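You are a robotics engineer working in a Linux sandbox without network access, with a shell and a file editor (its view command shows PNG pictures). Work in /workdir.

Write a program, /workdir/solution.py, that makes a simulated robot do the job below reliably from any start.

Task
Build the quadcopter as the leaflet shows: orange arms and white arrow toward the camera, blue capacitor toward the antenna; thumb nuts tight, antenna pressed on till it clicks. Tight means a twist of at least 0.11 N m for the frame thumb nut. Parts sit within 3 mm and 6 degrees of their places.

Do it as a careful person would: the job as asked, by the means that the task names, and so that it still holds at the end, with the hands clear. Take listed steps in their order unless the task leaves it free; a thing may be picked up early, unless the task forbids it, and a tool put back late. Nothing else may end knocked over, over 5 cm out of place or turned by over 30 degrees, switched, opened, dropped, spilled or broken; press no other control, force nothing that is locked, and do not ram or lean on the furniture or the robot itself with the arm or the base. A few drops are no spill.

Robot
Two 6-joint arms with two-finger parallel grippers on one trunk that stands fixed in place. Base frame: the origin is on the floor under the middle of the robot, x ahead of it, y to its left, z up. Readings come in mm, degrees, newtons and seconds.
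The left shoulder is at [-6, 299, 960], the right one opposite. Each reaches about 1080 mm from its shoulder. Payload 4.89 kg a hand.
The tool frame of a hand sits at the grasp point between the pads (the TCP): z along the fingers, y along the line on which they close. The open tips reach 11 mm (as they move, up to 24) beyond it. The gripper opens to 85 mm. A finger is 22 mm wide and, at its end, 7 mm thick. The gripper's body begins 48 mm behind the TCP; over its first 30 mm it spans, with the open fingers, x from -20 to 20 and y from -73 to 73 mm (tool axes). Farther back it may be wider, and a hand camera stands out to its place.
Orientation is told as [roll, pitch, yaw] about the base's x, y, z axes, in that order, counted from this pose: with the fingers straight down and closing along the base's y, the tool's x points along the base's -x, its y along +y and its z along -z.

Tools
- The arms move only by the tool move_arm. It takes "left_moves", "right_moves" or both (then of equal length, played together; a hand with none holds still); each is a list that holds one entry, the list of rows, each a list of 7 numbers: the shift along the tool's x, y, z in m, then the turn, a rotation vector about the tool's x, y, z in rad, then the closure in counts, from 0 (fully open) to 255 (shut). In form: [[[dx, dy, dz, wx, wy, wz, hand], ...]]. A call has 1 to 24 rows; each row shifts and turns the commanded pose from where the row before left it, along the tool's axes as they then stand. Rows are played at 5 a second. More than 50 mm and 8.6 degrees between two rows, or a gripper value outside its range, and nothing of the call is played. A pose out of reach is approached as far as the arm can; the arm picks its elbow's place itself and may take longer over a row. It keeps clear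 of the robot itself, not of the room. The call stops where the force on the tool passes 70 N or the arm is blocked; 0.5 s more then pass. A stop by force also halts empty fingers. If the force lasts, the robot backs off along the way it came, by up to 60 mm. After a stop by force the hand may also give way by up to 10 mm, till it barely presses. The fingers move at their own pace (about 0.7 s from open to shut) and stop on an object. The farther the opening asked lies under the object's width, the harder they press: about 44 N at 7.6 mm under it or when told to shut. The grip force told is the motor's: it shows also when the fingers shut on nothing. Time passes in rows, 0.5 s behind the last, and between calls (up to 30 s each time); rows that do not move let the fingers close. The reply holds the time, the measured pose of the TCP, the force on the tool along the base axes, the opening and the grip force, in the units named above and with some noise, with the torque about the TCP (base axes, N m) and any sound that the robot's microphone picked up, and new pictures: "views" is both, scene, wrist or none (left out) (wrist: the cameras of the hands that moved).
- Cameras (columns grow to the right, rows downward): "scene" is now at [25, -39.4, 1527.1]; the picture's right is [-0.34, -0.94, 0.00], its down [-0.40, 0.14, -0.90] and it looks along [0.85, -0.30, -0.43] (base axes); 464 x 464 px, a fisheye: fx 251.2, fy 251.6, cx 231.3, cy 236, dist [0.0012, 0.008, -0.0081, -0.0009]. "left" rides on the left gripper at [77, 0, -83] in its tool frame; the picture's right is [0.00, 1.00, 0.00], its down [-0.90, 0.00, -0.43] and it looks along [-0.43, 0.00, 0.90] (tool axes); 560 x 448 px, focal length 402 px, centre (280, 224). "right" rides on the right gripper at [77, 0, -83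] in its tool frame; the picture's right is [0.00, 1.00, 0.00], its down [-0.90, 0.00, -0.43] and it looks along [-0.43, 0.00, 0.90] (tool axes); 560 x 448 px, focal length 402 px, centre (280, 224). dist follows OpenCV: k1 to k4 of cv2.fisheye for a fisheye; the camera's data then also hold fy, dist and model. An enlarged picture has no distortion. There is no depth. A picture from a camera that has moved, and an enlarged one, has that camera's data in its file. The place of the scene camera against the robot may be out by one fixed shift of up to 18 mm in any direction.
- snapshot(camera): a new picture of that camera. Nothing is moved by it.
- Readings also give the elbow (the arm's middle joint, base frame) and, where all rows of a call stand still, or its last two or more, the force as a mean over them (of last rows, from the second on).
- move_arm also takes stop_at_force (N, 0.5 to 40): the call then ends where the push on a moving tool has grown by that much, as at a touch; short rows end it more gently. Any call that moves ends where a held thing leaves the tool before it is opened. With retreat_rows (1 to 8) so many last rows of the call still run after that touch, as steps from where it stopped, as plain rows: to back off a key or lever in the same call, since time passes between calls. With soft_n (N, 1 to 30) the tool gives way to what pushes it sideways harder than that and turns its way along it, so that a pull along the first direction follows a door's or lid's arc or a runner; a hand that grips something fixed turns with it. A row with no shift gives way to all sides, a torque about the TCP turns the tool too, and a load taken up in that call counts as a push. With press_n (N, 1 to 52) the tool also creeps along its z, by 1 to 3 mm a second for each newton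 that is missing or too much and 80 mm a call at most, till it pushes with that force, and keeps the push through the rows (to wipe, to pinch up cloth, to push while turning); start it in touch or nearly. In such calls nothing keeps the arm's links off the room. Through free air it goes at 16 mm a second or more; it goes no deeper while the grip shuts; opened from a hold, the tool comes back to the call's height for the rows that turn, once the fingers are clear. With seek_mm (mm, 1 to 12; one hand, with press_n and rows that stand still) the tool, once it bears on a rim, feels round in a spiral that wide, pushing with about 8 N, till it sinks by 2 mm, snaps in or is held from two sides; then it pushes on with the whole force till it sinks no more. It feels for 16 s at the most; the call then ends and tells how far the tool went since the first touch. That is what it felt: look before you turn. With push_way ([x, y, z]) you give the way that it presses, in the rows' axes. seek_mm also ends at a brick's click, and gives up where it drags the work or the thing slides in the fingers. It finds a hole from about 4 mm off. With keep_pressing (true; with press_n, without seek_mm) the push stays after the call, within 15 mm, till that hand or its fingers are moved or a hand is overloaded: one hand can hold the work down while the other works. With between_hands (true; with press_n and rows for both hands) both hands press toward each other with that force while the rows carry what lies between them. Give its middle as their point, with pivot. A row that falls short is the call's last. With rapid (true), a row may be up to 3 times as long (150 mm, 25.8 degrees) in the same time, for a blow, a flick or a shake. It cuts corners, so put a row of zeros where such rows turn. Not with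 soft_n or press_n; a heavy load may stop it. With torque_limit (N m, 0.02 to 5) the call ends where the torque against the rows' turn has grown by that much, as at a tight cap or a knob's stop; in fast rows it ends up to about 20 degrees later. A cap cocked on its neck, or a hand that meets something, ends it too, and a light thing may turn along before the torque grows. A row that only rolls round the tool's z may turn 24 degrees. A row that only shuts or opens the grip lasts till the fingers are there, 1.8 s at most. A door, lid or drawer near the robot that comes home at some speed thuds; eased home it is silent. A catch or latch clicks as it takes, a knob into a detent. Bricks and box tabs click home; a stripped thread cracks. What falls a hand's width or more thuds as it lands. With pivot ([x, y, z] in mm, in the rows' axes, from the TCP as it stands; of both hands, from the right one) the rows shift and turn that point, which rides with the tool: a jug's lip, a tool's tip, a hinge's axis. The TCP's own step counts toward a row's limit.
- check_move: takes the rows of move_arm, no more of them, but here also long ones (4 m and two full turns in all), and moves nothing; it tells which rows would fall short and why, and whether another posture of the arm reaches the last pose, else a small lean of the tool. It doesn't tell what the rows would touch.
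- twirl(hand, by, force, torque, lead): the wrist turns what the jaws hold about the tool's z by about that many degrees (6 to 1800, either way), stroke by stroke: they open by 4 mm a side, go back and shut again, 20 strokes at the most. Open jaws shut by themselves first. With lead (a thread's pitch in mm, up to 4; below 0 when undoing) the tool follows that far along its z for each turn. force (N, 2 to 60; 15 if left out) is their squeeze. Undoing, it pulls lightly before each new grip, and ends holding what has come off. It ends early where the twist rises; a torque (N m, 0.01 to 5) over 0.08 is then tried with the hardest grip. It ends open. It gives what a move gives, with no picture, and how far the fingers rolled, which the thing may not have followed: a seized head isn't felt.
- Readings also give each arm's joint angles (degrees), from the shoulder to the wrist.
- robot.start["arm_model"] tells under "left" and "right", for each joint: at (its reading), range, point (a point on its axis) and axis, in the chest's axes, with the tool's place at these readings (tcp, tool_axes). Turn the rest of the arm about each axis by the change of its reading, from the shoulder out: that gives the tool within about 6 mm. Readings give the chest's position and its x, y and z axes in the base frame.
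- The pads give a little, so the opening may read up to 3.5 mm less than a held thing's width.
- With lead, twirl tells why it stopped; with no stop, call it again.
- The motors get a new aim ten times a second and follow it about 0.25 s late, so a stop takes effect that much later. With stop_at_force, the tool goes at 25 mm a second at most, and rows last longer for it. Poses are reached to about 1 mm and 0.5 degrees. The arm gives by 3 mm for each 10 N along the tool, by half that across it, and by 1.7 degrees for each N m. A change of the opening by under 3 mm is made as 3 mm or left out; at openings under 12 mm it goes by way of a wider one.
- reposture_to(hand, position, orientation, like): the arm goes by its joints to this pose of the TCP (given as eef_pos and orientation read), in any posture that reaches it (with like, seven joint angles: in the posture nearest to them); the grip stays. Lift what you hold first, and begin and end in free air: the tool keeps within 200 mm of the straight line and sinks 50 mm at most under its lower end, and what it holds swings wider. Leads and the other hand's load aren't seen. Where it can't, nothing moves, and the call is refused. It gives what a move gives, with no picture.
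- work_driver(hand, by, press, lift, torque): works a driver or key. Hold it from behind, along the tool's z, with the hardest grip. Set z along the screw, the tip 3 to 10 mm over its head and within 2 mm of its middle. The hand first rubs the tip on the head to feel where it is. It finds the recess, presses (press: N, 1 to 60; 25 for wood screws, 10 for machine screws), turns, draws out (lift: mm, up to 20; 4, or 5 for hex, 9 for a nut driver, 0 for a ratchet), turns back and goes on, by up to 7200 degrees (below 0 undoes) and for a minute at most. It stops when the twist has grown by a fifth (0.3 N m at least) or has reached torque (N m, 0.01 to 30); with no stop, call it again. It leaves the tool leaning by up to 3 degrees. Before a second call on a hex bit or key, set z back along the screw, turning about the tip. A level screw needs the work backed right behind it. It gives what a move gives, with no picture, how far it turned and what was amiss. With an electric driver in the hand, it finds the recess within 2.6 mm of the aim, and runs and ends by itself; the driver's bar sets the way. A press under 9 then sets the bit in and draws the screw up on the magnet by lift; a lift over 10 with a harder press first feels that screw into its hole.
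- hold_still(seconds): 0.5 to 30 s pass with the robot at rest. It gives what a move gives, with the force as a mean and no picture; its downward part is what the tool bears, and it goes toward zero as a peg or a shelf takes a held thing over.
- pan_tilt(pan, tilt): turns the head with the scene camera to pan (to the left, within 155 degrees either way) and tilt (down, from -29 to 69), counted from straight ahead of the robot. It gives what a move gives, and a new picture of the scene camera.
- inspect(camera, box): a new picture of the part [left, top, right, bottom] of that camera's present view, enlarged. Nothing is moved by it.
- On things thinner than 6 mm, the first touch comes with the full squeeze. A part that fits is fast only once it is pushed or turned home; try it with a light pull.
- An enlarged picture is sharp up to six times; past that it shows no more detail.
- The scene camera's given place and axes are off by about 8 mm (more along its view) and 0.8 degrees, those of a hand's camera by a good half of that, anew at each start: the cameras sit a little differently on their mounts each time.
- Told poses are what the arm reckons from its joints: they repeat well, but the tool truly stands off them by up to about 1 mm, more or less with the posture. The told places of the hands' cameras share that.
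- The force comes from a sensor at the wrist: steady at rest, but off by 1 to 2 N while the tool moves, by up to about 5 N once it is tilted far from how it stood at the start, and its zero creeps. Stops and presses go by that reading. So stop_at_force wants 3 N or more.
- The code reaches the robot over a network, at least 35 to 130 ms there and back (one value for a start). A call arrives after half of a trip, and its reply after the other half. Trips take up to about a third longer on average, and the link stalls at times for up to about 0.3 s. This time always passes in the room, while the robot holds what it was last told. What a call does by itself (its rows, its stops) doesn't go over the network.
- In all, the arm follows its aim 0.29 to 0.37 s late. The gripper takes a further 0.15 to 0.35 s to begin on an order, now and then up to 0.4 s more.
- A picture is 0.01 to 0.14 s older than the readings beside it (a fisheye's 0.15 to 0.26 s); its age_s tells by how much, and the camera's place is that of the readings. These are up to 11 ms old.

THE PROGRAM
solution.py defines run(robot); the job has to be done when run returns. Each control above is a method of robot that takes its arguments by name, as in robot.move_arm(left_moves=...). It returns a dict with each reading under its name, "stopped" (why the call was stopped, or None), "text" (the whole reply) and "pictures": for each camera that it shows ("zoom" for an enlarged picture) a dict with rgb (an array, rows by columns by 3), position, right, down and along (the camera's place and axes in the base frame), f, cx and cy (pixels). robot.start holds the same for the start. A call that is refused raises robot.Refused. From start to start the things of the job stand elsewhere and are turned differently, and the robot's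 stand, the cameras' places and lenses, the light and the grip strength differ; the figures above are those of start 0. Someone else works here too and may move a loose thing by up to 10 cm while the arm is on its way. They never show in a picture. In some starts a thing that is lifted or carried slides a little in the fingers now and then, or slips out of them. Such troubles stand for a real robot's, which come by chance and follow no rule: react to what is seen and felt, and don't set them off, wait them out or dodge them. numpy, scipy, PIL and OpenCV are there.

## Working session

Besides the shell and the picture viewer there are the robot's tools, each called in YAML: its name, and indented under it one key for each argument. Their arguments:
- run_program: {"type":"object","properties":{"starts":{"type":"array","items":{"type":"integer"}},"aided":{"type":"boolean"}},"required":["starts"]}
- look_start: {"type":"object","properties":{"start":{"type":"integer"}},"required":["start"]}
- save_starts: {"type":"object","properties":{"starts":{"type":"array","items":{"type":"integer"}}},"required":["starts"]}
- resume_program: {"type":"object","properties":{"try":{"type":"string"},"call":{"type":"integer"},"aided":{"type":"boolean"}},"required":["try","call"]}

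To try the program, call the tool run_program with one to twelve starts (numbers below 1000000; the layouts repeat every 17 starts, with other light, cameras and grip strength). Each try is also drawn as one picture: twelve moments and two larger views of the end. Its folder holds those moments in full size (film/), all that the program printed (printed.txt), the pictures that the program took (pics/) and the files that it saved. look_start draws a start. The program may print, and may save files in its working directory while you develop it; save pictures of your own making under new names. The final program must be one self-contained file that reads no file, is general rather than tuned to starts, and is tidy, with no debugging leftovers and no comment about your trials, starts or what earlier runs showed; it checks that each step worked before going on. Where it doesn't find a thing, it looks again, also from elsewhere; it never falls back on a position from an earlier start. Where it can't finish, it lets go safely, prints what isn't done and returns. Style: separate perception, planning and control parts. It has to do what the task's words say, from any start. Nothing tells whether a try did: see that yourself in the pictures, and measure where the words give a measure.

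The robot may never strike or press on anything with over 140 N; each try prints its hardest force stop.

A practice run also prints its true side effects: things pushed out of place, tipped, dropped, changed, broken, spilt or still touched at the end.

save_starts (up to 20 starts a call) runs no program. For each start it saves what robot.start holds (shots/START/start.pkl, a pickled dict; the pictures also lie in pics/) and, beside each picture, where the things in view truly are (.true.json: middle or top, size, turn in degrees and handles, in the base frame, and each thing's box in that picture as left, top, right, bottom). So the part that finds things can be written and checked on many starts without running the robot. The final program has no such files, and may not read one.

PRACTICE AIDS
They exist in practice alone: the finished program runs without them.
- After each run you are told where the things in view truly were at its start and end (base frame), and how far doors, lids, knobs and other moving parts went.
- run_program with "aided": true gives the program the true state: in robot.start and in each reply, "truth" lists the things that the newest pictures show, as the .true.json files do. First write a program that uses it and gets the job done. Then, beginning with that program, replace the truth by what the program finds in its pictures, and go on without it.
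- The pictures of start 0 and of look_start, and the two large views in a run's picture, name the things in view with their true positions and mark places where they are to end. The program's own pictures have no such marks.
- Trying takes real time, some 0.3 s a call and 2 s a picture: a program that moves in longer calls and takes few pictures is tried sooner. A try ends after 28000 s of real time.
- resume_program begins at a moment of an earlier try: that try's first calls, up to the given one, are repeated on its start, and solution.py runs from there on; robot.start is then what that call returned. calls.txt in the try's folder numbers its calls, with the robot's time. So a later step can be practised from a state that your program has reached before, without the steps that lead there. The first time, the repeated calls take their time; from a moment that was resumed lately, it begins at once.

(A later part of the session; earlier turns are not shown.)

```bash
cd /workdir && wc -l src/*.py && cat build.py && ls dev runs | head -150
```

```text
   124 src/a_geometry.py
   267 src/b_shapes.py
   225 src/bb_kinds.py
   289 src/c_vision.py
   184 src/cc_finding.py
   128 src/cd_searching.py
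    60 src/ce_fixtures.py
   335 src/d_bench.py
    76 src/e_kinematics.py
   396 src/f_planning.py
   194 src/g_control.py
   130 src/h_looking.py
   226 src/i_handling.py
   139 src/j_job.py
  2773 total
import glob,sys,re
# build.py            -> dev/lib.py
# build.py dev [files] -> solution.py with dev lines and extra files ; build.py final -> clean solution.py
src=''.join(open(f).read() for f in sorted(glob.glob('/workdir/src/*.py')))
tools=open('/workdir/dev/devtools.py').read()
open('/workdir/dev/lib.py','w').write(src+tools)
if sys.argv[1:2]==['dev']:
    open('/workdir/solution.py','w').write(src+tools+''.join('\n\n'+open(f).read() for f in sys.argv[2:]))
if sys.argv[1:2]==['final']:
    open('/workdir/solution.py','w').write(''.join(l for l in src.splitlines(True) if not l.rstrip().endswith('#dev')))
dev:
all17.py
ba0.py
begin.py
cal0.pkl
cal0b.pkl
cal0c.pkl
devtools.py
dimfit.py
dimfit2.py
draw.py
drops.py
explore_lib.py
floor.py
left0.pkl
lg.sh
lib.py
look.py
lying_0.pkl
lying_1.pkl
m.py
mont.py
off.py
par.sh
right0.pkl
rl.py
rp.py
shades.pkl
st.py
state_in.py
sub.py
sv.py
t1.py
t10.py
t11.py
t12.py
t13.py
t14.py
t15.py
t16.py
t17.py
t18.py
t19.py
t2.py
t20.py
t21.py
t22.py
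t23.py
t24.py
t25.py
t26.py
t27.py
t28.py
t29.py
t3.py
t30.py
t31.py
t32.py
t33.py
t34.py
t35.py
t36.py
t37.py
t38.py
t39.py
t4.py
t40.py
t41.py
t5.py
t6.py
t7.py
t8.py
t9.py
x1.py
x2.py
x3.py
x4.py
x5.py
x6.py
x7.py
x8.py
x_probe.py

runs:
002_start0
003_start0
004_start0
004_start1
004_start2
004_start3
004_start4
004_start5
004_start6
004_start7
004_start8
005_start10
005_start11
005_start12
005_start13
005_start14
005_start15
005_start16
005_start9
006_start0
007_start0
008_start0
009_start0
010_start0
011_start0
012_start0
013_start0
014_start0
015_start0
016_start0
017_start0
018_start1
018_start6
018_start7
018_start9
019_start2
019_start3
019_start4
019_start5
020_start2
021_start2
022_start0
022_start1
022_start4
022_start7
023_start0
023_start1
023_start4
023_start7
024_start19
024_start20
024_start22
024_start23
025_start10
025_start11
025_start8
025_start9
026_start0
027_start12
027_start13
027_start14
027_start15
```

```bash
cd /workdir && cat src/f_planning.py
```

```text
class Relief:
    """The heights of what stands on the bench, on a grid of 1 mm. Hands and parts come down from above."""

    CORNER = np.array([350.0, -1150.0])
    SIZE = np.array([1100, 1850])

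    def __init__(self, bodies):
        self.heights = np.full(self.SIZE, TABLE_Z, np.float32)
        for body in bodies:
            points = place(body.pose, body.shape.skin)
            np.maximum.at(self.heights, self.cells(points), points[:, 2].astype(np.float32))
        self.widened = {}

    def cells(self, points):
        cells = np.clip(np.rint(points[..., :2] - self.CORNER).astype(int), 0, self.SIZE - 1)
        return cells[..., 0], cells[..., 1]

    def widened_by(self, margin):
        if margin not in self.widened:
            outline = cv2.MORPH_ELLIPSE if margin < 7 else cv2.MORPH_RECT
            self.widened[margin] = cv2.dilate(self.heights, cv2.getStructuringElement(outline, (2 * margin + 1,) * 2))
        return self.widened[margin]

    def height(self, points, margin):
        """The top of whatever lies within the margin of each point, seen from above."""
        return self.widened_by(margin)[self.cells(points)]

    def gap(self, frames, points, margin):
        """For each frame, how far these points of it stay above everything."""
        batches = (place_all(batch, points) for batch in np.array_split(frames, len(frames) // 200 + 1))
        return np.concatenate([(world[..., 2] - self.height(world, margin)).min(1) for world in batches])

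    def room(self, points, above):
        """How far each point is, seen from above, from anything that is higher than that."""
        return cv2.distanceTransform(np.uint8(self.widened_by(2) <= above), cv2.DIST_L2, 5)[self.cells(points)]


@lru_cache(maxsize=None)
def hand_skin(width, play):
    """Points on the pads as they close on this width from play mm a side, and on the rest of the hand."""
    pieces = hand_pieces(min(width + 2 * play, FULLY_OPEN), width)
    return (thinned(np.vstack([piece.surface(3.0) for piece in pieces[:2]]), 2.5),
            thinned(np.vstack([piece.surface(12.0) for piece in pieces[2:]]), 12.0))


def swept_hand():
    """Points on the hand with its fingers at any opening."""
    return np.vstack(hand_skin(0, FULLY_OPEN))


GRIP_PLAYS = {5.0: 0.0, 2.5: 1.0}     # how far the pads stand off a part before they close, and the cost of each
RELEASE_PLAY = 2.5
LIFT = 70.0
WRIST_RADIUS = 55
TAKING_SLANT, LEAVING_SLANT = 62, 77
SETTLING = 3.0                        # how far a part that is being righted may sink once it is let go
RELAY_COST = 2.0


def slants(tools):
    """How far the hand leans from straight down."""
    return np.degrees(np.arccos(np.clip(-tools[:, 2, 2], -1, 1)))


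def tool_costs(kinematics, relief, tools, width, play, steepest=TAKING_SLANT):
    """What it costs for the hand to come down to each of these poses; infinite where it cannot."""
    pads, rest = hand_skin(width, play)
    costs = np.full(len(tools), np.inf)
    uneven = np.abs(tools[:, 2, 1])     # one pad higher than the other
    free = np.flatnonzero((slants(tools) < steepest) & (uneven < 0.6) & kinematics.may_reach(tools))
    free = free[relief.gap(tools[free], pads[::12], 2) > 0.5]
    gaps = relief.gap(tools[free], pads, 2)
    free, gaps = free[gaps > 0.5], gaps[gaps > 0.5]
    if len(free):
        angles, reached = kinematics.solve(tools[free])
        reached &= kinematics.reaches(shift(z=LIFT) @ tools[free]) & (relief.gap(tools[free], rest, 9) > 2)
        wrist = kinematics.chain(angles)[1][:, 3:5]
        reached &= (wrist[..., 2] - relief.height(wrist, WRIST_RADIUS) > WRIST_RADIUS).all(1)
        strain = (angles[:, 5] / 170) ** 2 * 0.6 + np.maximum(40 - angles[:, kinematics.ELBOW], 0) / 25
        squeeze = np.maximum(1.5 - gaps, 0) + 1.2 * (relief.gap(tools[free], pads, 4) < 0.5)
        costs[free] = np.where(reached, strain + squeeze + slants(tools[free]) / 24 + 4 * uneven[free], np.inf)
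    return costs


def wariness(mishaps, tools):
    """An extra cost for tool poses like those at which things have gone wrong; infinite after several mishaps."""
    scale = np.array([0.63, 0.63, 0.63, 15.0])
    costs = sum(5 * np.exp(-(((tools - mishap)[:, :3] / scale) ** 2).sum((1, 2))) for mishap in mishaps)
    return np.where(costs > 11, np.inf, costs)


@lru_cache(maxsize=None)
def grips_at(kind, number, leaving):
    """The grips with which a part can be taken from, or left on, a bare floor in the rest with this number."""
    usable, poses = set(), kind.rests[number] @ kind.turns
    for grip in kind.all_grips:
        tools = poses @ grip.tool
        tools = tools[(slants(tools) < (LEAVING_SLANT if leaving else TAKING_SLANT)) & (np.abs(tools[:, 2, 1]) < 0.1)]
        points = np.vstack(hand_skin(grip.width, RELEASE_PLAY)) if len(tools) else UP[None]
        if ((tools[:, 2, :3] @ points.T).min(1) + tools[:, 2, 3] + leaving * SETTLING > 0.5).any():
            usable.add(grip)
    return usable


class Stances:
    """For each of some poses of a part and each of some grips: the cheapest way for a hand to stand there,
    with the part's pose turned so that the grip applies, and the play of the pads."""

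    def __init__(self, hand, relief, kind, poses, grip_list, plays, steepest):
        self.grips = grip_list
        turned_poses = np.reshape(poses, (-1, 1, 4, 4)) @ kind.turns
        costs = np.full((len(turned_poses), len(grip_list), len(kind.turns), len(plays)), np.inf)
        for width, (n, (play, extra)) in itertools.product({g.width for g in grip_list}, enumerate(plays.items())):
            chosen = [k for k, grip in enumerate(grip_list) if grip.width == width]
            tools = turned_poses[:, None] @ np.array([grip_list[k].tool for k in chosen])[:, None]
            flat = tools.reshape(-1, 4, 4)
            flat = tool_costs(hand.kinematics, relief, flat, width, play, steepest) + wariness(hand.mishaps, flat)
            costs[..., n][:, chosen] = flat.reshape(tools.shape[:3]) + extra
        costs = costs.reshape(*costs.shape[:2], len(kind.turns) * len(plays))
        turn_index, play_index = np.divmod(costs.argmin(2), len(plays))
        self.costs = costs.min(2)
        self.poses = turned_poses[np.arange(len(turned_poses))[:, None], turn_index]
        self.plays = np.array(list(plays))[play_index]

    def ranked_grips(self):
        """The grips that can be used at the first pose, the cheapest first."""
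        totals = self.costs[0] + [grip.cost for grip in self.grips]
        return [self.grips[k] for k in np.argsort(totals) if np.isfinite(totals[k])]


@dataclass
class Transfer:
    """One hand brings a part from start to goal without letting go. The grip applies to both poses."""
    cost: float
    hand: object
    part: Part
    grip: Grip
    play: float
    start: np.ndarray
    goal: np.ndarray
    final: bool = False     # whether the goal is the part's seat


@dataclass
class Drag:
    """One hand presses its shut fingertips on a part that it cannot grip, and draws it along the bench."""
    cost: float
    hand: object
    part: Part
    tool: np.ndarray
    way: np.ndarray


class Planner:
    """Plans the moves of one part, among the other things as they now lie. A thorough plan tries all grips."""

    def __init__(self, bench, part, thorough=False, ignoring=()):
        self.bench, self.part, self.kind, self.thorough = bench, part, part.kind, thorough
        part.pose = part.kind.squared(part.pose)
        self.relief, self.own = Relief(bench.bodies(but=[part, *ignoring])), Relief([part])
        own, cover = self.own.widened_by(1), Relief(bench.bodies(but=[part, *ignoring, *bench.fixtures])).widened_by(1)
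        covered = np.uint8((own > TABLE_Z) & (cover > own + 1))
        self.buried = cv2.erode(covered, np.ones((8, 8), np.uint8)).any()     # under more than a pin
        self.usable = {}

    def usable_grips(self, hand):
        """The grips with which the hand can take the part as it lies, the cheapest first."""
        if hand not in self.usable:
            grip_list = self.kind.all_grips if self.thorough else self.kind.grips
            self.usable[hand] = self.taking(hand, self.part.pose, grip_list).ranked_grips()
        return self.usable[hand]

    def taking(self, hand, poses, grip_list):
        return Stances(hand, self.relief, self.kind, poses, grip_list, GRIP_PLAYS, TAKING_SLANT)

    def leaving(self, hand, poses, grip_list):
        return Stances(hand, self.relief, self.kind, poses, grip_list, {RELEASE_PLAY: 0.0}, LEAVING_SLANT)

    def transfer(self, hand, taking, leaving, extra=0.0):
        """The cheapest transfer to any of the poses of leaving, each of which may have an extra cost."""
        totals = taking.costs + leaving.costs + [grip.cost for grip in taking.grips] + np.reshape(extra, (-1, 1))
        if self.buried or not np.isfinite(totals).any():
            return None
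        i, k = np.unravel_index(totals.argmin(), totals.shape)
        return Transfer(totals[i, k], hand, self.part, taking.grips[k], taking.plays[0, k], taking.poses[0, k],
                        leaving.poses[i, k])

    def direct(self, hand, goal, grip_list):
        return self.transfer(hand, self.taking(hand, self.part.pose, grip_list), self.leaving(hand, goal, grip_list))

    def free_spots(self, hands, rest):
        """Places where the part can rest in this way on a flat floor, away from the drone and within easy reach
        of these hands, the best first. Each is a set of poses with different headings, with a cost."""
        others = self.bench.bodies(but=[self.part]) + [Body(FINISHED_DRONE, self.bench.site)]
        relief = Relief(others)
        grid = np.mgrid[500:1100:15, -800:400:15].reshape(2, -1).T.astype(float)
        reach = np.max([np.linalg.norm(grid - hand.kinematics.base[:2], axis=1) for hand in hands], axis=0)
        room = np.minimum(relief.room(grid, TABLE_Z + TRAY_FLOOR + 1), inset(self.bench.outline, grid) - 15)
        costs = (np.maximum(reach - 800, 0) / 60 + np.linalg.norm(grid - self.part.centre[:2], axis=1) / 400
                 + np.maximum(35 - room, 0) / 20 + np.maximum(110 - inset(self.bench.outline, grid), 0) / 50)
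        spins = ROUND if not self.kind.round else ROUND[::2] if 45 < lean(rest) < 135 else ROUND[:1]
        headings = np.array(spins) @ shift(*-place(rest, self.kind.centre)[:2]) @ rest
        for k in (k for k in np.argsort(costs) if room[k] > 10):
            floor = self.bench.floor(grid[k])
            poses = shift(*grid[k], floor) @ headings
            points = place_all(poses, self.kind.rough_skin)
            free = (relief.height(points, 6).max(1) < floor + 1) & (inset(self.bench.outline, points).min(1) > 15)
            if free.any():
                yield poses[free], costs[k]

    def resting_place(self, hand, grip):
        """A free spot for the part, which the hand already holds with this grip."""
        for rest in self.kind.rests:
            for poses, _ in itertools.islice(self.free_spots([hand], rest), 100):
                leaving = self.leaving(hand, raised(poses, SETTLING), [grip])
                if np.isfinite(leaving.costs).any():
                    return leaving.poses[leaving.costs.argmin(), 0]
        return None

    def aside(self, hand, number, helpers=(), onward=lambda poses: 0.0):
        """The cheapest transfer to a free spot, where the part is left in the rest with this number, or as it now
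        lies if the number is None. Onward gives the cost of going on from poses there."""
        rest = self.kind.grounded(self.part.pose) if number is None else self.kind.rests[number]
        grip_list = [] if self.buried else self.usable_grips(hand)
        if self.thorough and number is not None:
            grip_list = [grip for grip in grip_list if grip in grips_at(self.kind, number, True)]
        if not grip_list:
            return None
        taking, found = self.taking(hand, self.part.pose, grip_list[:10]), []
        for poses, cost in itertools.islice(self.free_spots([hand, *helpers], rest), 60):
            leaving = self.leaving(hand, raised(poses, SETTLING * self.thorough), taking.grips)
            if np.isfinite(leaving.costs).any():
                found.append(self.transfer(hand, taking, leaving, cost + onward(poses)))
            if sum(map(bool, found)) >= (4 if self.thorough else 8):
                break
        return cheapest(found)

    def relay(self, fitter, helper, number, grip_list, extra=0.0):
        """The cheapest transfer to a spot where the fitting hand can take the part with one of these grips."""
        def onward(poses):
            return (self.taking(fitter, poses, grip_list).costs + extra).min(1) + RELAY_COST

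        return cheapest([self.aside(fitter, number, (), onward), self.aside(helper, number, [fitter], onward)])

    def righting(self, fitter, helper):
        """The cheapest transfer that lays a fallen part so that it can be turned toward upright from there."""
        levels = [round(lean(rest) / 90) for rest in self.kind.rests]
        for level in (1, 2):
            nearer = [grips_at(self.kind, n, True) for n in range(len(levels)) if levels[n] == level - 1]
            found = []
            for number in (n for n in range(len(levels)) if levels[n] == level):
                shared = grips_at(self.kind, number, False) & set().union(*nearer)
                shared = sorted((grip for grip in self.kind.all_grips if grip in shared), key=lambda grip: grip.cost)[:12]
                found.append(shared and self.relay(fitter, helper, number, shared))
            if any(found):
                return cheapest(found)
        return None

    def toward(self, fitter, helper, goal):
        """The next transfer on the part's way to its seat: straight there, to a spot where the fitting hand can
        get a better grip on it, or, if it has fallen, to a spot where it can be righted."""
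        fitting = [grip for grip in self.kind.grips if grip.fits]
        direct = self.direct(fitter, goal, fitting)
        seat_grips = self.leaving(fitter, goal, fitting).ranked_grips()[:10]
        if direct:
            direct.final = True
        if not seat_grips or direct and direct.cost < RELAY_COST + 1.5:
            return direct
        seating = self.leaving(fitter, goal, seat_grips).costs + [grip.cost for grip in seat_grips]
        transfer = cheapest([direct, self.relay(fitter, helper, 0, seat_grips, seating)])
        if transfer or not self.thorough or lean(self.kind.turned_like(self.part.pose, np.eye(4))) < 20:
            return transfer
        return self.righting(fitter, helper)

    def pressing(self, hand):
        """Tool poses that set the shut fingertips on top of the part, with their costs, the cheapest first."""
        turns = np.array([spin @ turn("y", tilt) @ FINGERS_DOWN for spin in ROUND[::2] for tilt in (0, 20, -20, 40)])
        spots = thinned(place(self.part.pose, self.kind.rough_skin) * (1, 1, 0), 6.0)
        tools = np.vstack([shift(*spot) @ turns @ shift(z=-fingertip(0)) for spot in spots])
        tools[:, 2, 3] -= self.own.gap(tools, hand_skin(0, 0)[0], 0)
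        tips = place_all(tools, fingertip(0) * UP[None])[:, 0]
        costs = tool_costs(hand.kinematics, self.relief, raised(tools, 1), 0, 0) + wariness(hand.mishaps, tools)
        costs += np.linalg.norm((tips - self.part.centre)[:, :2], axis=1) / 15 + (tips[:, 2] - TABLE_Z) / 10
        costs += np.maximum(tips[:, 2] - self.own.height(tips, 0), 0) / 2
        best = np.argsort(costs)[:30]
        return tools[best], costs[best]

    def drag(self, hand):
        """The cheapest drag that brings the part to a freer place without catching on anything."""
        points, options = place(self.part.pose, thinned(self.kind.skin, 2.0)), []
        tools, costs = self.pressing(hand)
        for way in (length * spin[:3, 0] for spin in ROUND for length in (15, 30, 45)):
            path = points + np.linspace(0, 1, 6)[:, None, None] * way
            caught = (self.relief.height(path, 0) > path[..., 2] + 1.5).mean(1)
            crowded = np.mean([self.relief.height(path[-1], margin) > TABLE_Z + TRAY_FLOOR + 1 for margin in (4, 15)])
            if caught.max() < caught[0] + 0.02 and inset(self.bench.outline, path[-1]).min() > 20:
                passing = [tool_costs(hand.kinematics, self.relief, shift(*way * share + UP) @ tools, 0, 0)
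                           for share in (0.5, 1)]
                totals = costs + np.max(passing, 0) + 20 * (crowded + 3 * caught[-1]) + np.linalg.norm(way) / 60
                options.append(Drag(totals.min(), hand, self.part, tools[totals.argmin()], way))
        return cheapest(option for option in options if np.isfinite(option.cost))


def cheapest(moves):
    return min(filter(None, moves), key=lambda move: move.cost, default=None)


def clearing(bench, hands, parts):
    """The cheapest move that takes one of these parts to a free spot: upright if it can, else in another rest or as
    it lies, else by dragging it."""
    def any_of(planners, numbers):
        return cheapest(planner.aside(hand, number) for planner in planners for hand in hands
                        for number in [*range(len(planner.kind.rests)), None][numbers])

    plain, thorough = ([Planner(bench, part, option) for part in parts] for option in (False, True))
    return (any_of(plain, np.s_[:1]) or any_of(thorough, np.s_[:1]) or any_of(thorough, np.s_[1:-1])
            or any_of(thorough, np.s_[-1:]) or cheapest(planner.drag(hand) for planner in plain for hand in hands))


def on_site(bench):
    """The loose parts that lie where the finished drone needs the room."""
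    relief = Relief([Body(FINISHED_DRONE, bench.site)])
    return [part for part in bench.loose if part.kind is not BOTTOM_PLATE
            and relief.height(place(part.pose, part.kind.rough_skin), 6).max() > TABLE_Z + 1]


def next_move(bench, fitter, helper, kind, seat):
    """The next move on the way to fitting a part of this kind; what is in the way is moved first."""
    goal, strays, hands = bench.site @ seat, on_site(bench), (fitter, helper)
    parts = [part for part in strays if part.kind is kind] or bench.of_kind(kind)
    move = clearing(bench, hands, [part for part in strays if part not in parts])
    for thorough, margin in ((False, 170), (True, 60)):
        move = move or cheapest(Planner(bench, part, thorough).toward(fitter, helper, goal) for part in parts)
        for part, other in itertools.product(parts, bench.loose):
            if not move and other is not part and (part.near(other, margin) or part.at(goal).near(other, margin)):
                if Planner(bench, part, thorough, [other]).toward(fitter, helper, goal):
                    move = clearing(bench, hands, [other])
    return move or clearing(bench, hands, parts)


def building_sites(bench, plate, kinematics):
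    """Poses for the bottom plate at which the whole drone has room and is in easy reach, the best first."""
    outline = thinned(FINISHED_DRONE.rough_skin * (1, 1, 0), 12.0)
    seats = np.array([seat[:3, 3] for _, seat in LEAFLET_STEPS])
    grid = np.mgrid[600:1000:10, -450:0:10].reshape(2, -1).T
    poses = np.array([plate.pose] + [shift(x, y, TABLE_Z) @ spin for x, y in grid for spin in ROUND])
    reach = np.linalg.norm(place_all(poses, seats)[..., :2] - kinematics.base[:2], axis=2).max(1)
    points = place_all(poses, outline)
    room = np.minimum(Relief(bench.fixtures).room(points, TABLE_Z + 1), inset(bench.outline, points)).min(1)
    blocked = Relief([part for part in bench.loose if part is not plate]).room(points, TABLE_Z + 1).min(1)
    costs = np.maximum(reach - 740, 0) / 40 + np.maximum(30 - room, 0) / 6 + np.clip(25 - blocked, 0, 20) / 6
    costs += np.abs((heading(poses) - heading(plate.pose) + 180) % 360 - 180) / 180
    costs[0] -= 1.0
    return [poses[k] for k in np.argsort(costs) if room[k] > 6]


def rises(relief, tools, points, lowest=TABLE_Z):
    """How far each tool pose has to be raised for these points of the tool to be well clear of everything."""
    world = place_all(np.asarray(tools), points)
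    return np.maximum((np.maximum(relief.height(world, 20) + 14, lowest) - world[..., 2]).max(1), 0)


def crossing(kinematics, relief, start, goal, points, lowest):
    """Waypoints that take these points of the tool straight up, across and straight down, with a rest at each
    corner so that it is not cut."""
    route, poses = [start, *kinematics.route(start, goal)], [start]
    for a, b in zip(route, route[1:]):
        count = int(max(distance(a, b) / 36, angle_between(a, b) / 7.9)) + 1
        poses += [blend(a, b, (k + 1) / count) for k in range(count)]
    levels = np.array([frame[2, 3] for frame in poses])
    lifts = rises(relief, poses, points, lowest)
    heights = np.maximum(ndimage.maximum_filter1d((levels + lifts) * (lifts > 0), 3), levels)
    heights = np.minimum(np.maximum.accumulate(heights), np.maximum.accumulate(heights[::-1])[::-1])
    poses = [raised(frame, lift) for frame, lift in zip(poses, heights - levels)]
    return poses[:1] * 2 * bool(lifts[:2].any()) + poses[1:] + [poses[-1], goal] * bool(lifts[-2:].any())


def vantage(kinematics, relief, tool, points, aside=0.0):
    """A clear pose at or over this one; if the arm can, so far to one side that it sees from another angle."""
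    options = [tool @ shift(y=y) for y in (aside, -aside, 0)]
    lifts = rises(relief, options, points)
    options = [raised(option, lift) for option, lift in zip(options, lifts)]
    return options[int(np.argmin(lifts + (0, 0, 40) + 1000 * ~kinematics.reaches(options)))]


def viewpoint(kinematics, relief, target, span, yaw, tilt):
    """A tool pose from which the camera looks at the target over this span, tilted from straight down.
    The hand leans toward its shoulder as far as it must to get there; None if it cannot."""
    outward = unit((target - kinematics.base) * (1, 1, 0))
    camera = turn("z", yaw) @ turn("y", CAMERA_TILT - tilt) @ FINGERS_DOWN @ pose(rotation=CAMERA_MOUNT[:3, :3])
    tools = [pose(target, from_vector(np.radians(angle) * np.cross(outward, UP))) @ camera @ shift(z=-span)
             @ inverse(CAMERA_MOUNT) for angle in (0, 8, 16, 24, 32)]
    usable = kinematics.reaches(tools) & (rises(relief, tools, swept_hand()) == 0)
    return tools[int(usable.argmax())] if usable.any() else None
```

```bash
cd /workdir && cat src/g_control.py src/h_looking.py
```

```text
# ======================================================================================================
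# Control
# ======================================================================================================

MAX_ROWS = 24
SHUT = 255
STILL = np.eye(4)


@dataclass
class Load:
    """A part in a hand."""
    part: Part
    grip: Grip
    in_hand: np.ndarray     # the part's pose in the tool frame

    def tool_for(self, part_pose):
        return part_pose @ inverse(self.in_hand)


class Hand:
    """One arm with its gripper and its camera."""

    def __init__(self, robot, side):
        self.robot, self.side = robot, side
        chest = pose(robot.start["chest position"], np.array(robot.start["chest axes"]).T)
        self.kinematics = Kinematics(robot.start["arm_model"][side], chest)
        self.eye = Eye()
        self.offset = np.zeros(3)   # of the tool as the camera's data tell it, from the tool's own reading
        self.load = None
        self.mishaps = []           # tool poses at which a move has gone wrong
        self.closure = 0
        self.read(robot.start)
        self.aim = self.pose

    def read(self, reply):
        rotation = Rotation.from_euler("xyz", reply[f"{self.side}_orientation"], degrees=True).as_matrix()
        self.pose = pose(self.offset + reply[f"{self.side}_eef_pos"], rotation) @ FINGERS_DOWN
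        self.opening = reply[f"{self.side}_gripper_width"]
        self.force = np.array(reply[f"{self.side}_force"])
        self.twist = reply[f"{self.side}_wrist_torque"][2]
        self.roll = reply[f"{self.side}_joint angles"][-1]
        self.heard = reply.get("heard") or ""
        return reply

    # ---- Moving ----

    def row(self, step):
        return [*map(float, step[:3, 3] / 1000), *map(float, to_vector(step)), self.closure]

    def rows_rolling_to(self, roll):
        count = int(abs(roll - self.roll) / 23.5) + 1
        return [self.row(turn("z", (roll - self.roll) / count))] * count

    def play(self, rows, **options):
        """Plays the rows; tells why they were cut short, or None."""
        for first in range(0, len(rows), MAX_ROWS):
            moves = {f"{self.side}_moves": [rows[first:first + MAX_ROWS]]}
            reply = self.read(self.robot.move_arm(**moves, **options))
            if reply["stopped"]:
                self.aim = self.pose
                return reply["stopped"]
        return None

    def follow(self, waypoints, stride=45.0, pause=0, **options):
        """Moves through the poses in rows no longer than stride; tells why it stopped, or None."""
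        rows, previous = [], self.aim
        for waypoint in waypoints:
            count = int(max(distance(previous, waypoint) / stride, angle_between(previous, waypoint) / 8)) + 1
            poses = [blend(previous, waypoint, k / count) for k in range(count + 1)]
            rows += [self.row(inverse(a) @ b) for a, b in zip(poses, poses[1:])]
            previous = waypoint
        self.aim = previous
        return self.play(rows + [self.row(STILL)] * pause, **options)

    def on_target(self):
        return distance(self.aim, self.pose) < 4 and angle_between(self.aim, self.pose) < 2

    def move(self, waypoints, stride=45.0):
        """Moves through free air and comes to rest. The next move makes up for most of what this one missed."""
        stopped = self.follow(waypoints, stride, pause=2)
        if not stopped and not self.on_target():
            self.wait()
        if not stopped and not self.on_target():
            self.aim = self.pose
            stopped = self.follow(waypoints[-1:], stride, pause=2)
        if stopped or not self.on_target():
            self.aim = self.pose
            raise Trouble(f"the {self.side} arm did not get there ({stopped or 'out of reach'})")
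        self.aim = blend(self.aim, self.pose, 0.6)

    def line_up(self, goal, point, tolerance=0.45):
        """Comes down to the goal again and again, till this point of the tool stands right above its place.
        The joints stick too much for small sideways steps."""
        for attempt in range(6):
            self.move([raised(goal, 2), goal])
            miss = (place(self.pose, point) - place(goal, point))[:2]
            if np.linalg.norm(miss) < tolerance:
                break
        log("   lined up", attempt, miss.round(2))  #dev

    def feel(self, goal, stride, force):
        """Moves toward the goal till something is touched; tells whether something was."""
        stopped = self.follow([goal], stride, stop_at_force=force)
        self.check_load()
        return stopped is not None

    def wait(self, seconds=0.5):
        self.read(self.robot.hold_still(seconds=seconds))

    # ---- Gripping ----

    def aim_fingers(self, opening):
        self.closure = int(np.clip(round(SHUT * (1 - opening / FULLY_OPEN)), 0, SHUT))

    def set_opening(self, opening):
        self.aim_fingers(opening)
        self.play([self.row(STILL)])

    def grips(self, width):
        """Whether the fingers have stopped on something about this wide."""
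        return self.closure == SHUT and abs(self.opening - width) < 3.5

    def check_load(self):
        if self.load and not self.grips(self.load.grip.width):
            raise Trouble(f"the {self.load.part.kind.name} has left the fingers")

    def note_load(self):
        """Takes over a new measurement of the held part."""
        self.load.in_hand = inverse(self.pose) @ self.load.part.pose

    def skin(self):
        """Points on the hand and on what it holds, in the tool frame."""
        if not self.load:
            return swept_hand()
        return np.vstack([*hand_skin(self.load.grip.width, 0), place(self.load.in_hand, self.load.part.kind.rough_skin)])

    # ---- Taking pictures ----

    def view_from(self, picture):
        """Makes a view of the picture, and brings the tool's pose in line with the camera's told place."""
        view = View(picture, self.eye, None)
        gap = view.told[:3, 3] - (self.pose @ CAMERA_MOUNT)[:3, 3]
        self.offset, self.pose, self.aim = self.offset + gap, shift(*gap) @ self.pose, shift(*gap) @ self.aim
        view.hand = Body(Shape(hand_pieces(self.opening)[:4]), self.pose)
        if self.load:
            self.load.part.pose = self.pose @ self.load.in_hand
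        view.call, view.opening = self.robot.n, self.opening  #dev
        return view

    def wide_view(self):
        return self.view_from(self.robot.snapshot(camera=self.side)["pictures"][self.side])

    def close_view(self, points=(), border=20):
        """An enlarged picture of the part of the camera's view that holds these points and the load."""
        held = place(self.pose @ self.load.in_hand, self.load.part.kind.vertices) if self.load else []
        local = place(inverse(self.pose @ CAMERA_MOUNT @ self.eye.error), [*points, *held])
        pixels = np.clip(PICTURE / 2 + FOCAL * local[:, :2] / np.maximum(local[:, 2:], 1), 0, PICTURE)
        low, high = pixels.min(0) - border, pixels.max(0) + border
        size = PICTURE * np.clip(((high - low) / PICTURE).max(), 0.2, 1.0)
        corner = np.clip((low + high - size) / 2, 0, PICTURE - size)
        window = [int(round(value)) for value in (*corner, *(corner + size))]
        return self.view_from(self.robot.inspect(camera=self.side, box=window)["pictures"]["zoom"])


PARKED = {"left": shift(500, 420, 1020) @ FINGERS_DOWN, "right": shift(500, -520, 1020) @ FINGERS_DOWN}


class Arms:
    """Both hands, which take turns over the bench."""

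    def __init__(self, robot, bench):
        self.bench = bench
        self.hands = self.left, self.right = Hand(robot, "left"), Hand(robot, "right")

    def relief(self):
        return Relief(self.bench.bodies())

    def cross(self, hand, goal, relief):
        lowest, stride = (TABLE_Z + 35, 20) if hand.load else (TABLE_Z + 88, 45)
        hand.move(crossing(hand.kinematics, relief, hand.aim, goal, hand.skin(), lowest), stride)
        hand.check_load()

    def park(self, hand, relief):
        if distance(hand.pose, PARKED[hand.side]) > 10:
            self.cross(hand, PARKED[hand.side], relief)

    def travel(self, hand, goal, aside=0.0):
        """Brings the hand to a clear pose at or over the goal, with the other hand out of the way."""
        relief = self.relief()
        self.park(self.left if hand is self.right else self.right, relief)
        self.cross(hand, vantage(hand.kinematics, relief, goal, hand.skin(), aside), relief)


SWEEP = {"left": [(730, 210), (940, 210), (940, 10), (730, 10)],
         "right": [(730, -220), (940, -220), (940, -440), (730, -440), (730, -660), (940, -660)]}
SWEEP_YAWS = (0, 50, -50)
STUDY_YAWS = (65, 0, -65)
CALIBRATION_VIEWS = [(230, 0, 25), (220, 25, 20), (200, 60, 25), (200, 105, 20), (350, 20, 5), (300, -25, 40),
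                     (185, -60, 25), (200, -105, 20)]     # span, yaw, tilt


class Scout:
    """Takes the hands' cameras to where they see what is needed."""

    def __init__(self, arms):
        self.arms, self.bench = arms, arms.bench
        self.yaws = itertools.cycle(SWEEP_YAWS)

    def aim_camera(self, hand, target, span, yaw, tilt):
        """Tells whether the hand could get to such a view of the target."""
        tool = viewpoint(hand.kinematics, self.arms.relief(), np.asarray(target, float), span, yaw, tilt)
        if tool is not None:
            self.arms.travel(hand, tool)
        return tool is not None

    def sweep(self):
        """Views of the whole bench, each time from another direction."""
        yaw, views = next(self.yaws), []
        for hand in self.arms.hands:
            hand.set_opening(FULLY_OPEN)
            for spot in SWEEP[hand.side]:
                if any(self.aim_camera(hand, (*spot, TABLE_Z), 410, angle, 10) for angle in (yaw, 0)):
                    views.append(hand.wide_view())
        return views

    def survey(self):
        """Maps the bench and calibrates both cameras."""
        views = self.sweep()
        for hand in self.arms.hands:
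            hand.eye.gains = colour_gains([view.raw for view in views if view.eye is hand.eye])
        self.bench.map_out(views)
        for hand in self.arms.hands:
            hand.kinematics.bench_ends = self.bench.outline[np.abs(self.bench.outline[:, 1]) > 0.9]
        self.bench.review(views, (*MOTOR_ARMS, BOTTOM_PLATE))
        plates, motor_arms = self.bench.of_kind(BOTTOM_PLATE), self.bench.of_kind(*MOTOR_ARMS)
        if not plates or not motor_arms:
            raise Trouble("the bottom plate and the motor arms are not all in sight")
        middle = np.mean([part.centre for part in motor_arms], axis=0) - (40, 0, 0)
        self.calibrate(self.arms.right, plates[0])
        self.calibrate(self.arms.left, min(motor_arms, key=lambda part: np.linalg.norm(part.centre - middle)))
        self.bench.map_out(views)
        self.bench.review(views)
        self.bench.search_missing(views)
        return True

    def calibrate(self, hand, part):
        """Learns how the camera sits on its mount, by looking at a part from all round."""
        hand.eye.error, views, support = np.eye(4), [], 0.0
        for span, yaw, tilt in CALIBRATION_VIEWS:
            if self.aim_camera(hand, part.centre, span, yaw, tilt):
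                views.append(hand.close_view(part.vertices(), 30))
                support = self.bench.calibrate(part, views)
        show("cal", views, [part])  #dev
        if len(views) < 5 or support < 0.65:
            raise Trouble(f"the {hand.side} camera could not be calibrated")

    def study(self, spot):
        """Looks closely at a place from three sides."""
        views = []
        for hand in sorted(self.arms.hands, key=lambda hand: np.linalg.norm((hand.kinematics.base - spot)[:2])):
            hand.set_opening(FULLY_OPEN)
            views += [hand.wide_view() for yaw in STUDY_YAWS
                      if self.aim_camera(hand, (*spot[:2], TABLE_Z + 15), 260, yaw, 20)]
            if len(views) > 1:
                return self.bench.scrutinise(views)

    def look_for(self, kind, spot=None):
        """Looks at the spot, then at the whole bench and at the drone, till no part of this kind is missing."""
        if spot is not None:
            self.study(spot)
        if self.bench.missing()[kind]:
            self.bench.scrutinise(self.sweep())
        if self.bench.missing()[kind] and self.bench.fitted:
            self.study(self.bench.drone().centre)

    def find(self, kind):
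        """Makes sure that a loose part of this kind is known."""
        for _ in SWEEP_YAWS:
            if not self.bench.of_kind(kind):
                self.look_for(kind)
        if not self.bench.of_kind(kind):
            raise Impasse(f"no {kind.name} is to be seen")

    def examine(self, hand, part, grip):
        """Measures a part and its neighbours from over the grip; tells whether the part lay as expected."""
        bench, expected = self.bench, part.pose
        self.arms.travel(hand, raised(part.pose @ grip.tool, LIFT), aside=50)
        hand.set_opening(FULLY_OPEN)
        wide = hand.wide_view()
        bench.review([wide])
        if part not in bench.loose:
            if bench.missing()[part.kind]:
                self.look_for(part.kind, part.centre)
            return False
        if distance(part.pose, expected) > 15 or angle_between(part.pose, expected) > 15:
            return False
        views = [hand.close_view(part.vertices(), 40)]
        self.arms.travel(hand, raised(part.pose @ grip.tool, 55))
        views.append(hand.close_view(part.vertices(), 30))
        for other in bench.loose:
            if other is not part and part.near(other, 50):
                fit = bench.measure(other, [wide, views[-1]])
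                other.pose = fit.pose if fit.support > GOOD_FIT and fit.length > 40 else other.pose
        fit = bench.identify(part, views)
        log("examined", part.kind.name, fmt(fit.pose), fit.support, fit.length)  #dev
        show("take", views, [part.at(fit.pose)], bench.bodies(but=[part]))  #dev
        if fit.support < FAIR_FIT:
            bench.loose.remove(part)
            raise Trouble(f"the {part.kind.name} does not look as it should")
        part.pose = part.kind.turned_like(fit.pose, expected)
        return True

    def inspect_drone(self):
        """The fitted parts that two views from opposite sides do not show in their places."""
        hand, views = self.arms.right, []
        hand.set_opening(FULLY_OPEN)
        for yaw in (70, -70):
            if self.aim_camera(hand, self.bench.drone().centre, 300, yaw, 30):
                views.append(hand.wide_view())
                self.bench.measure_drone(views[-1])
        return self.bench.out_of_place(views)
```

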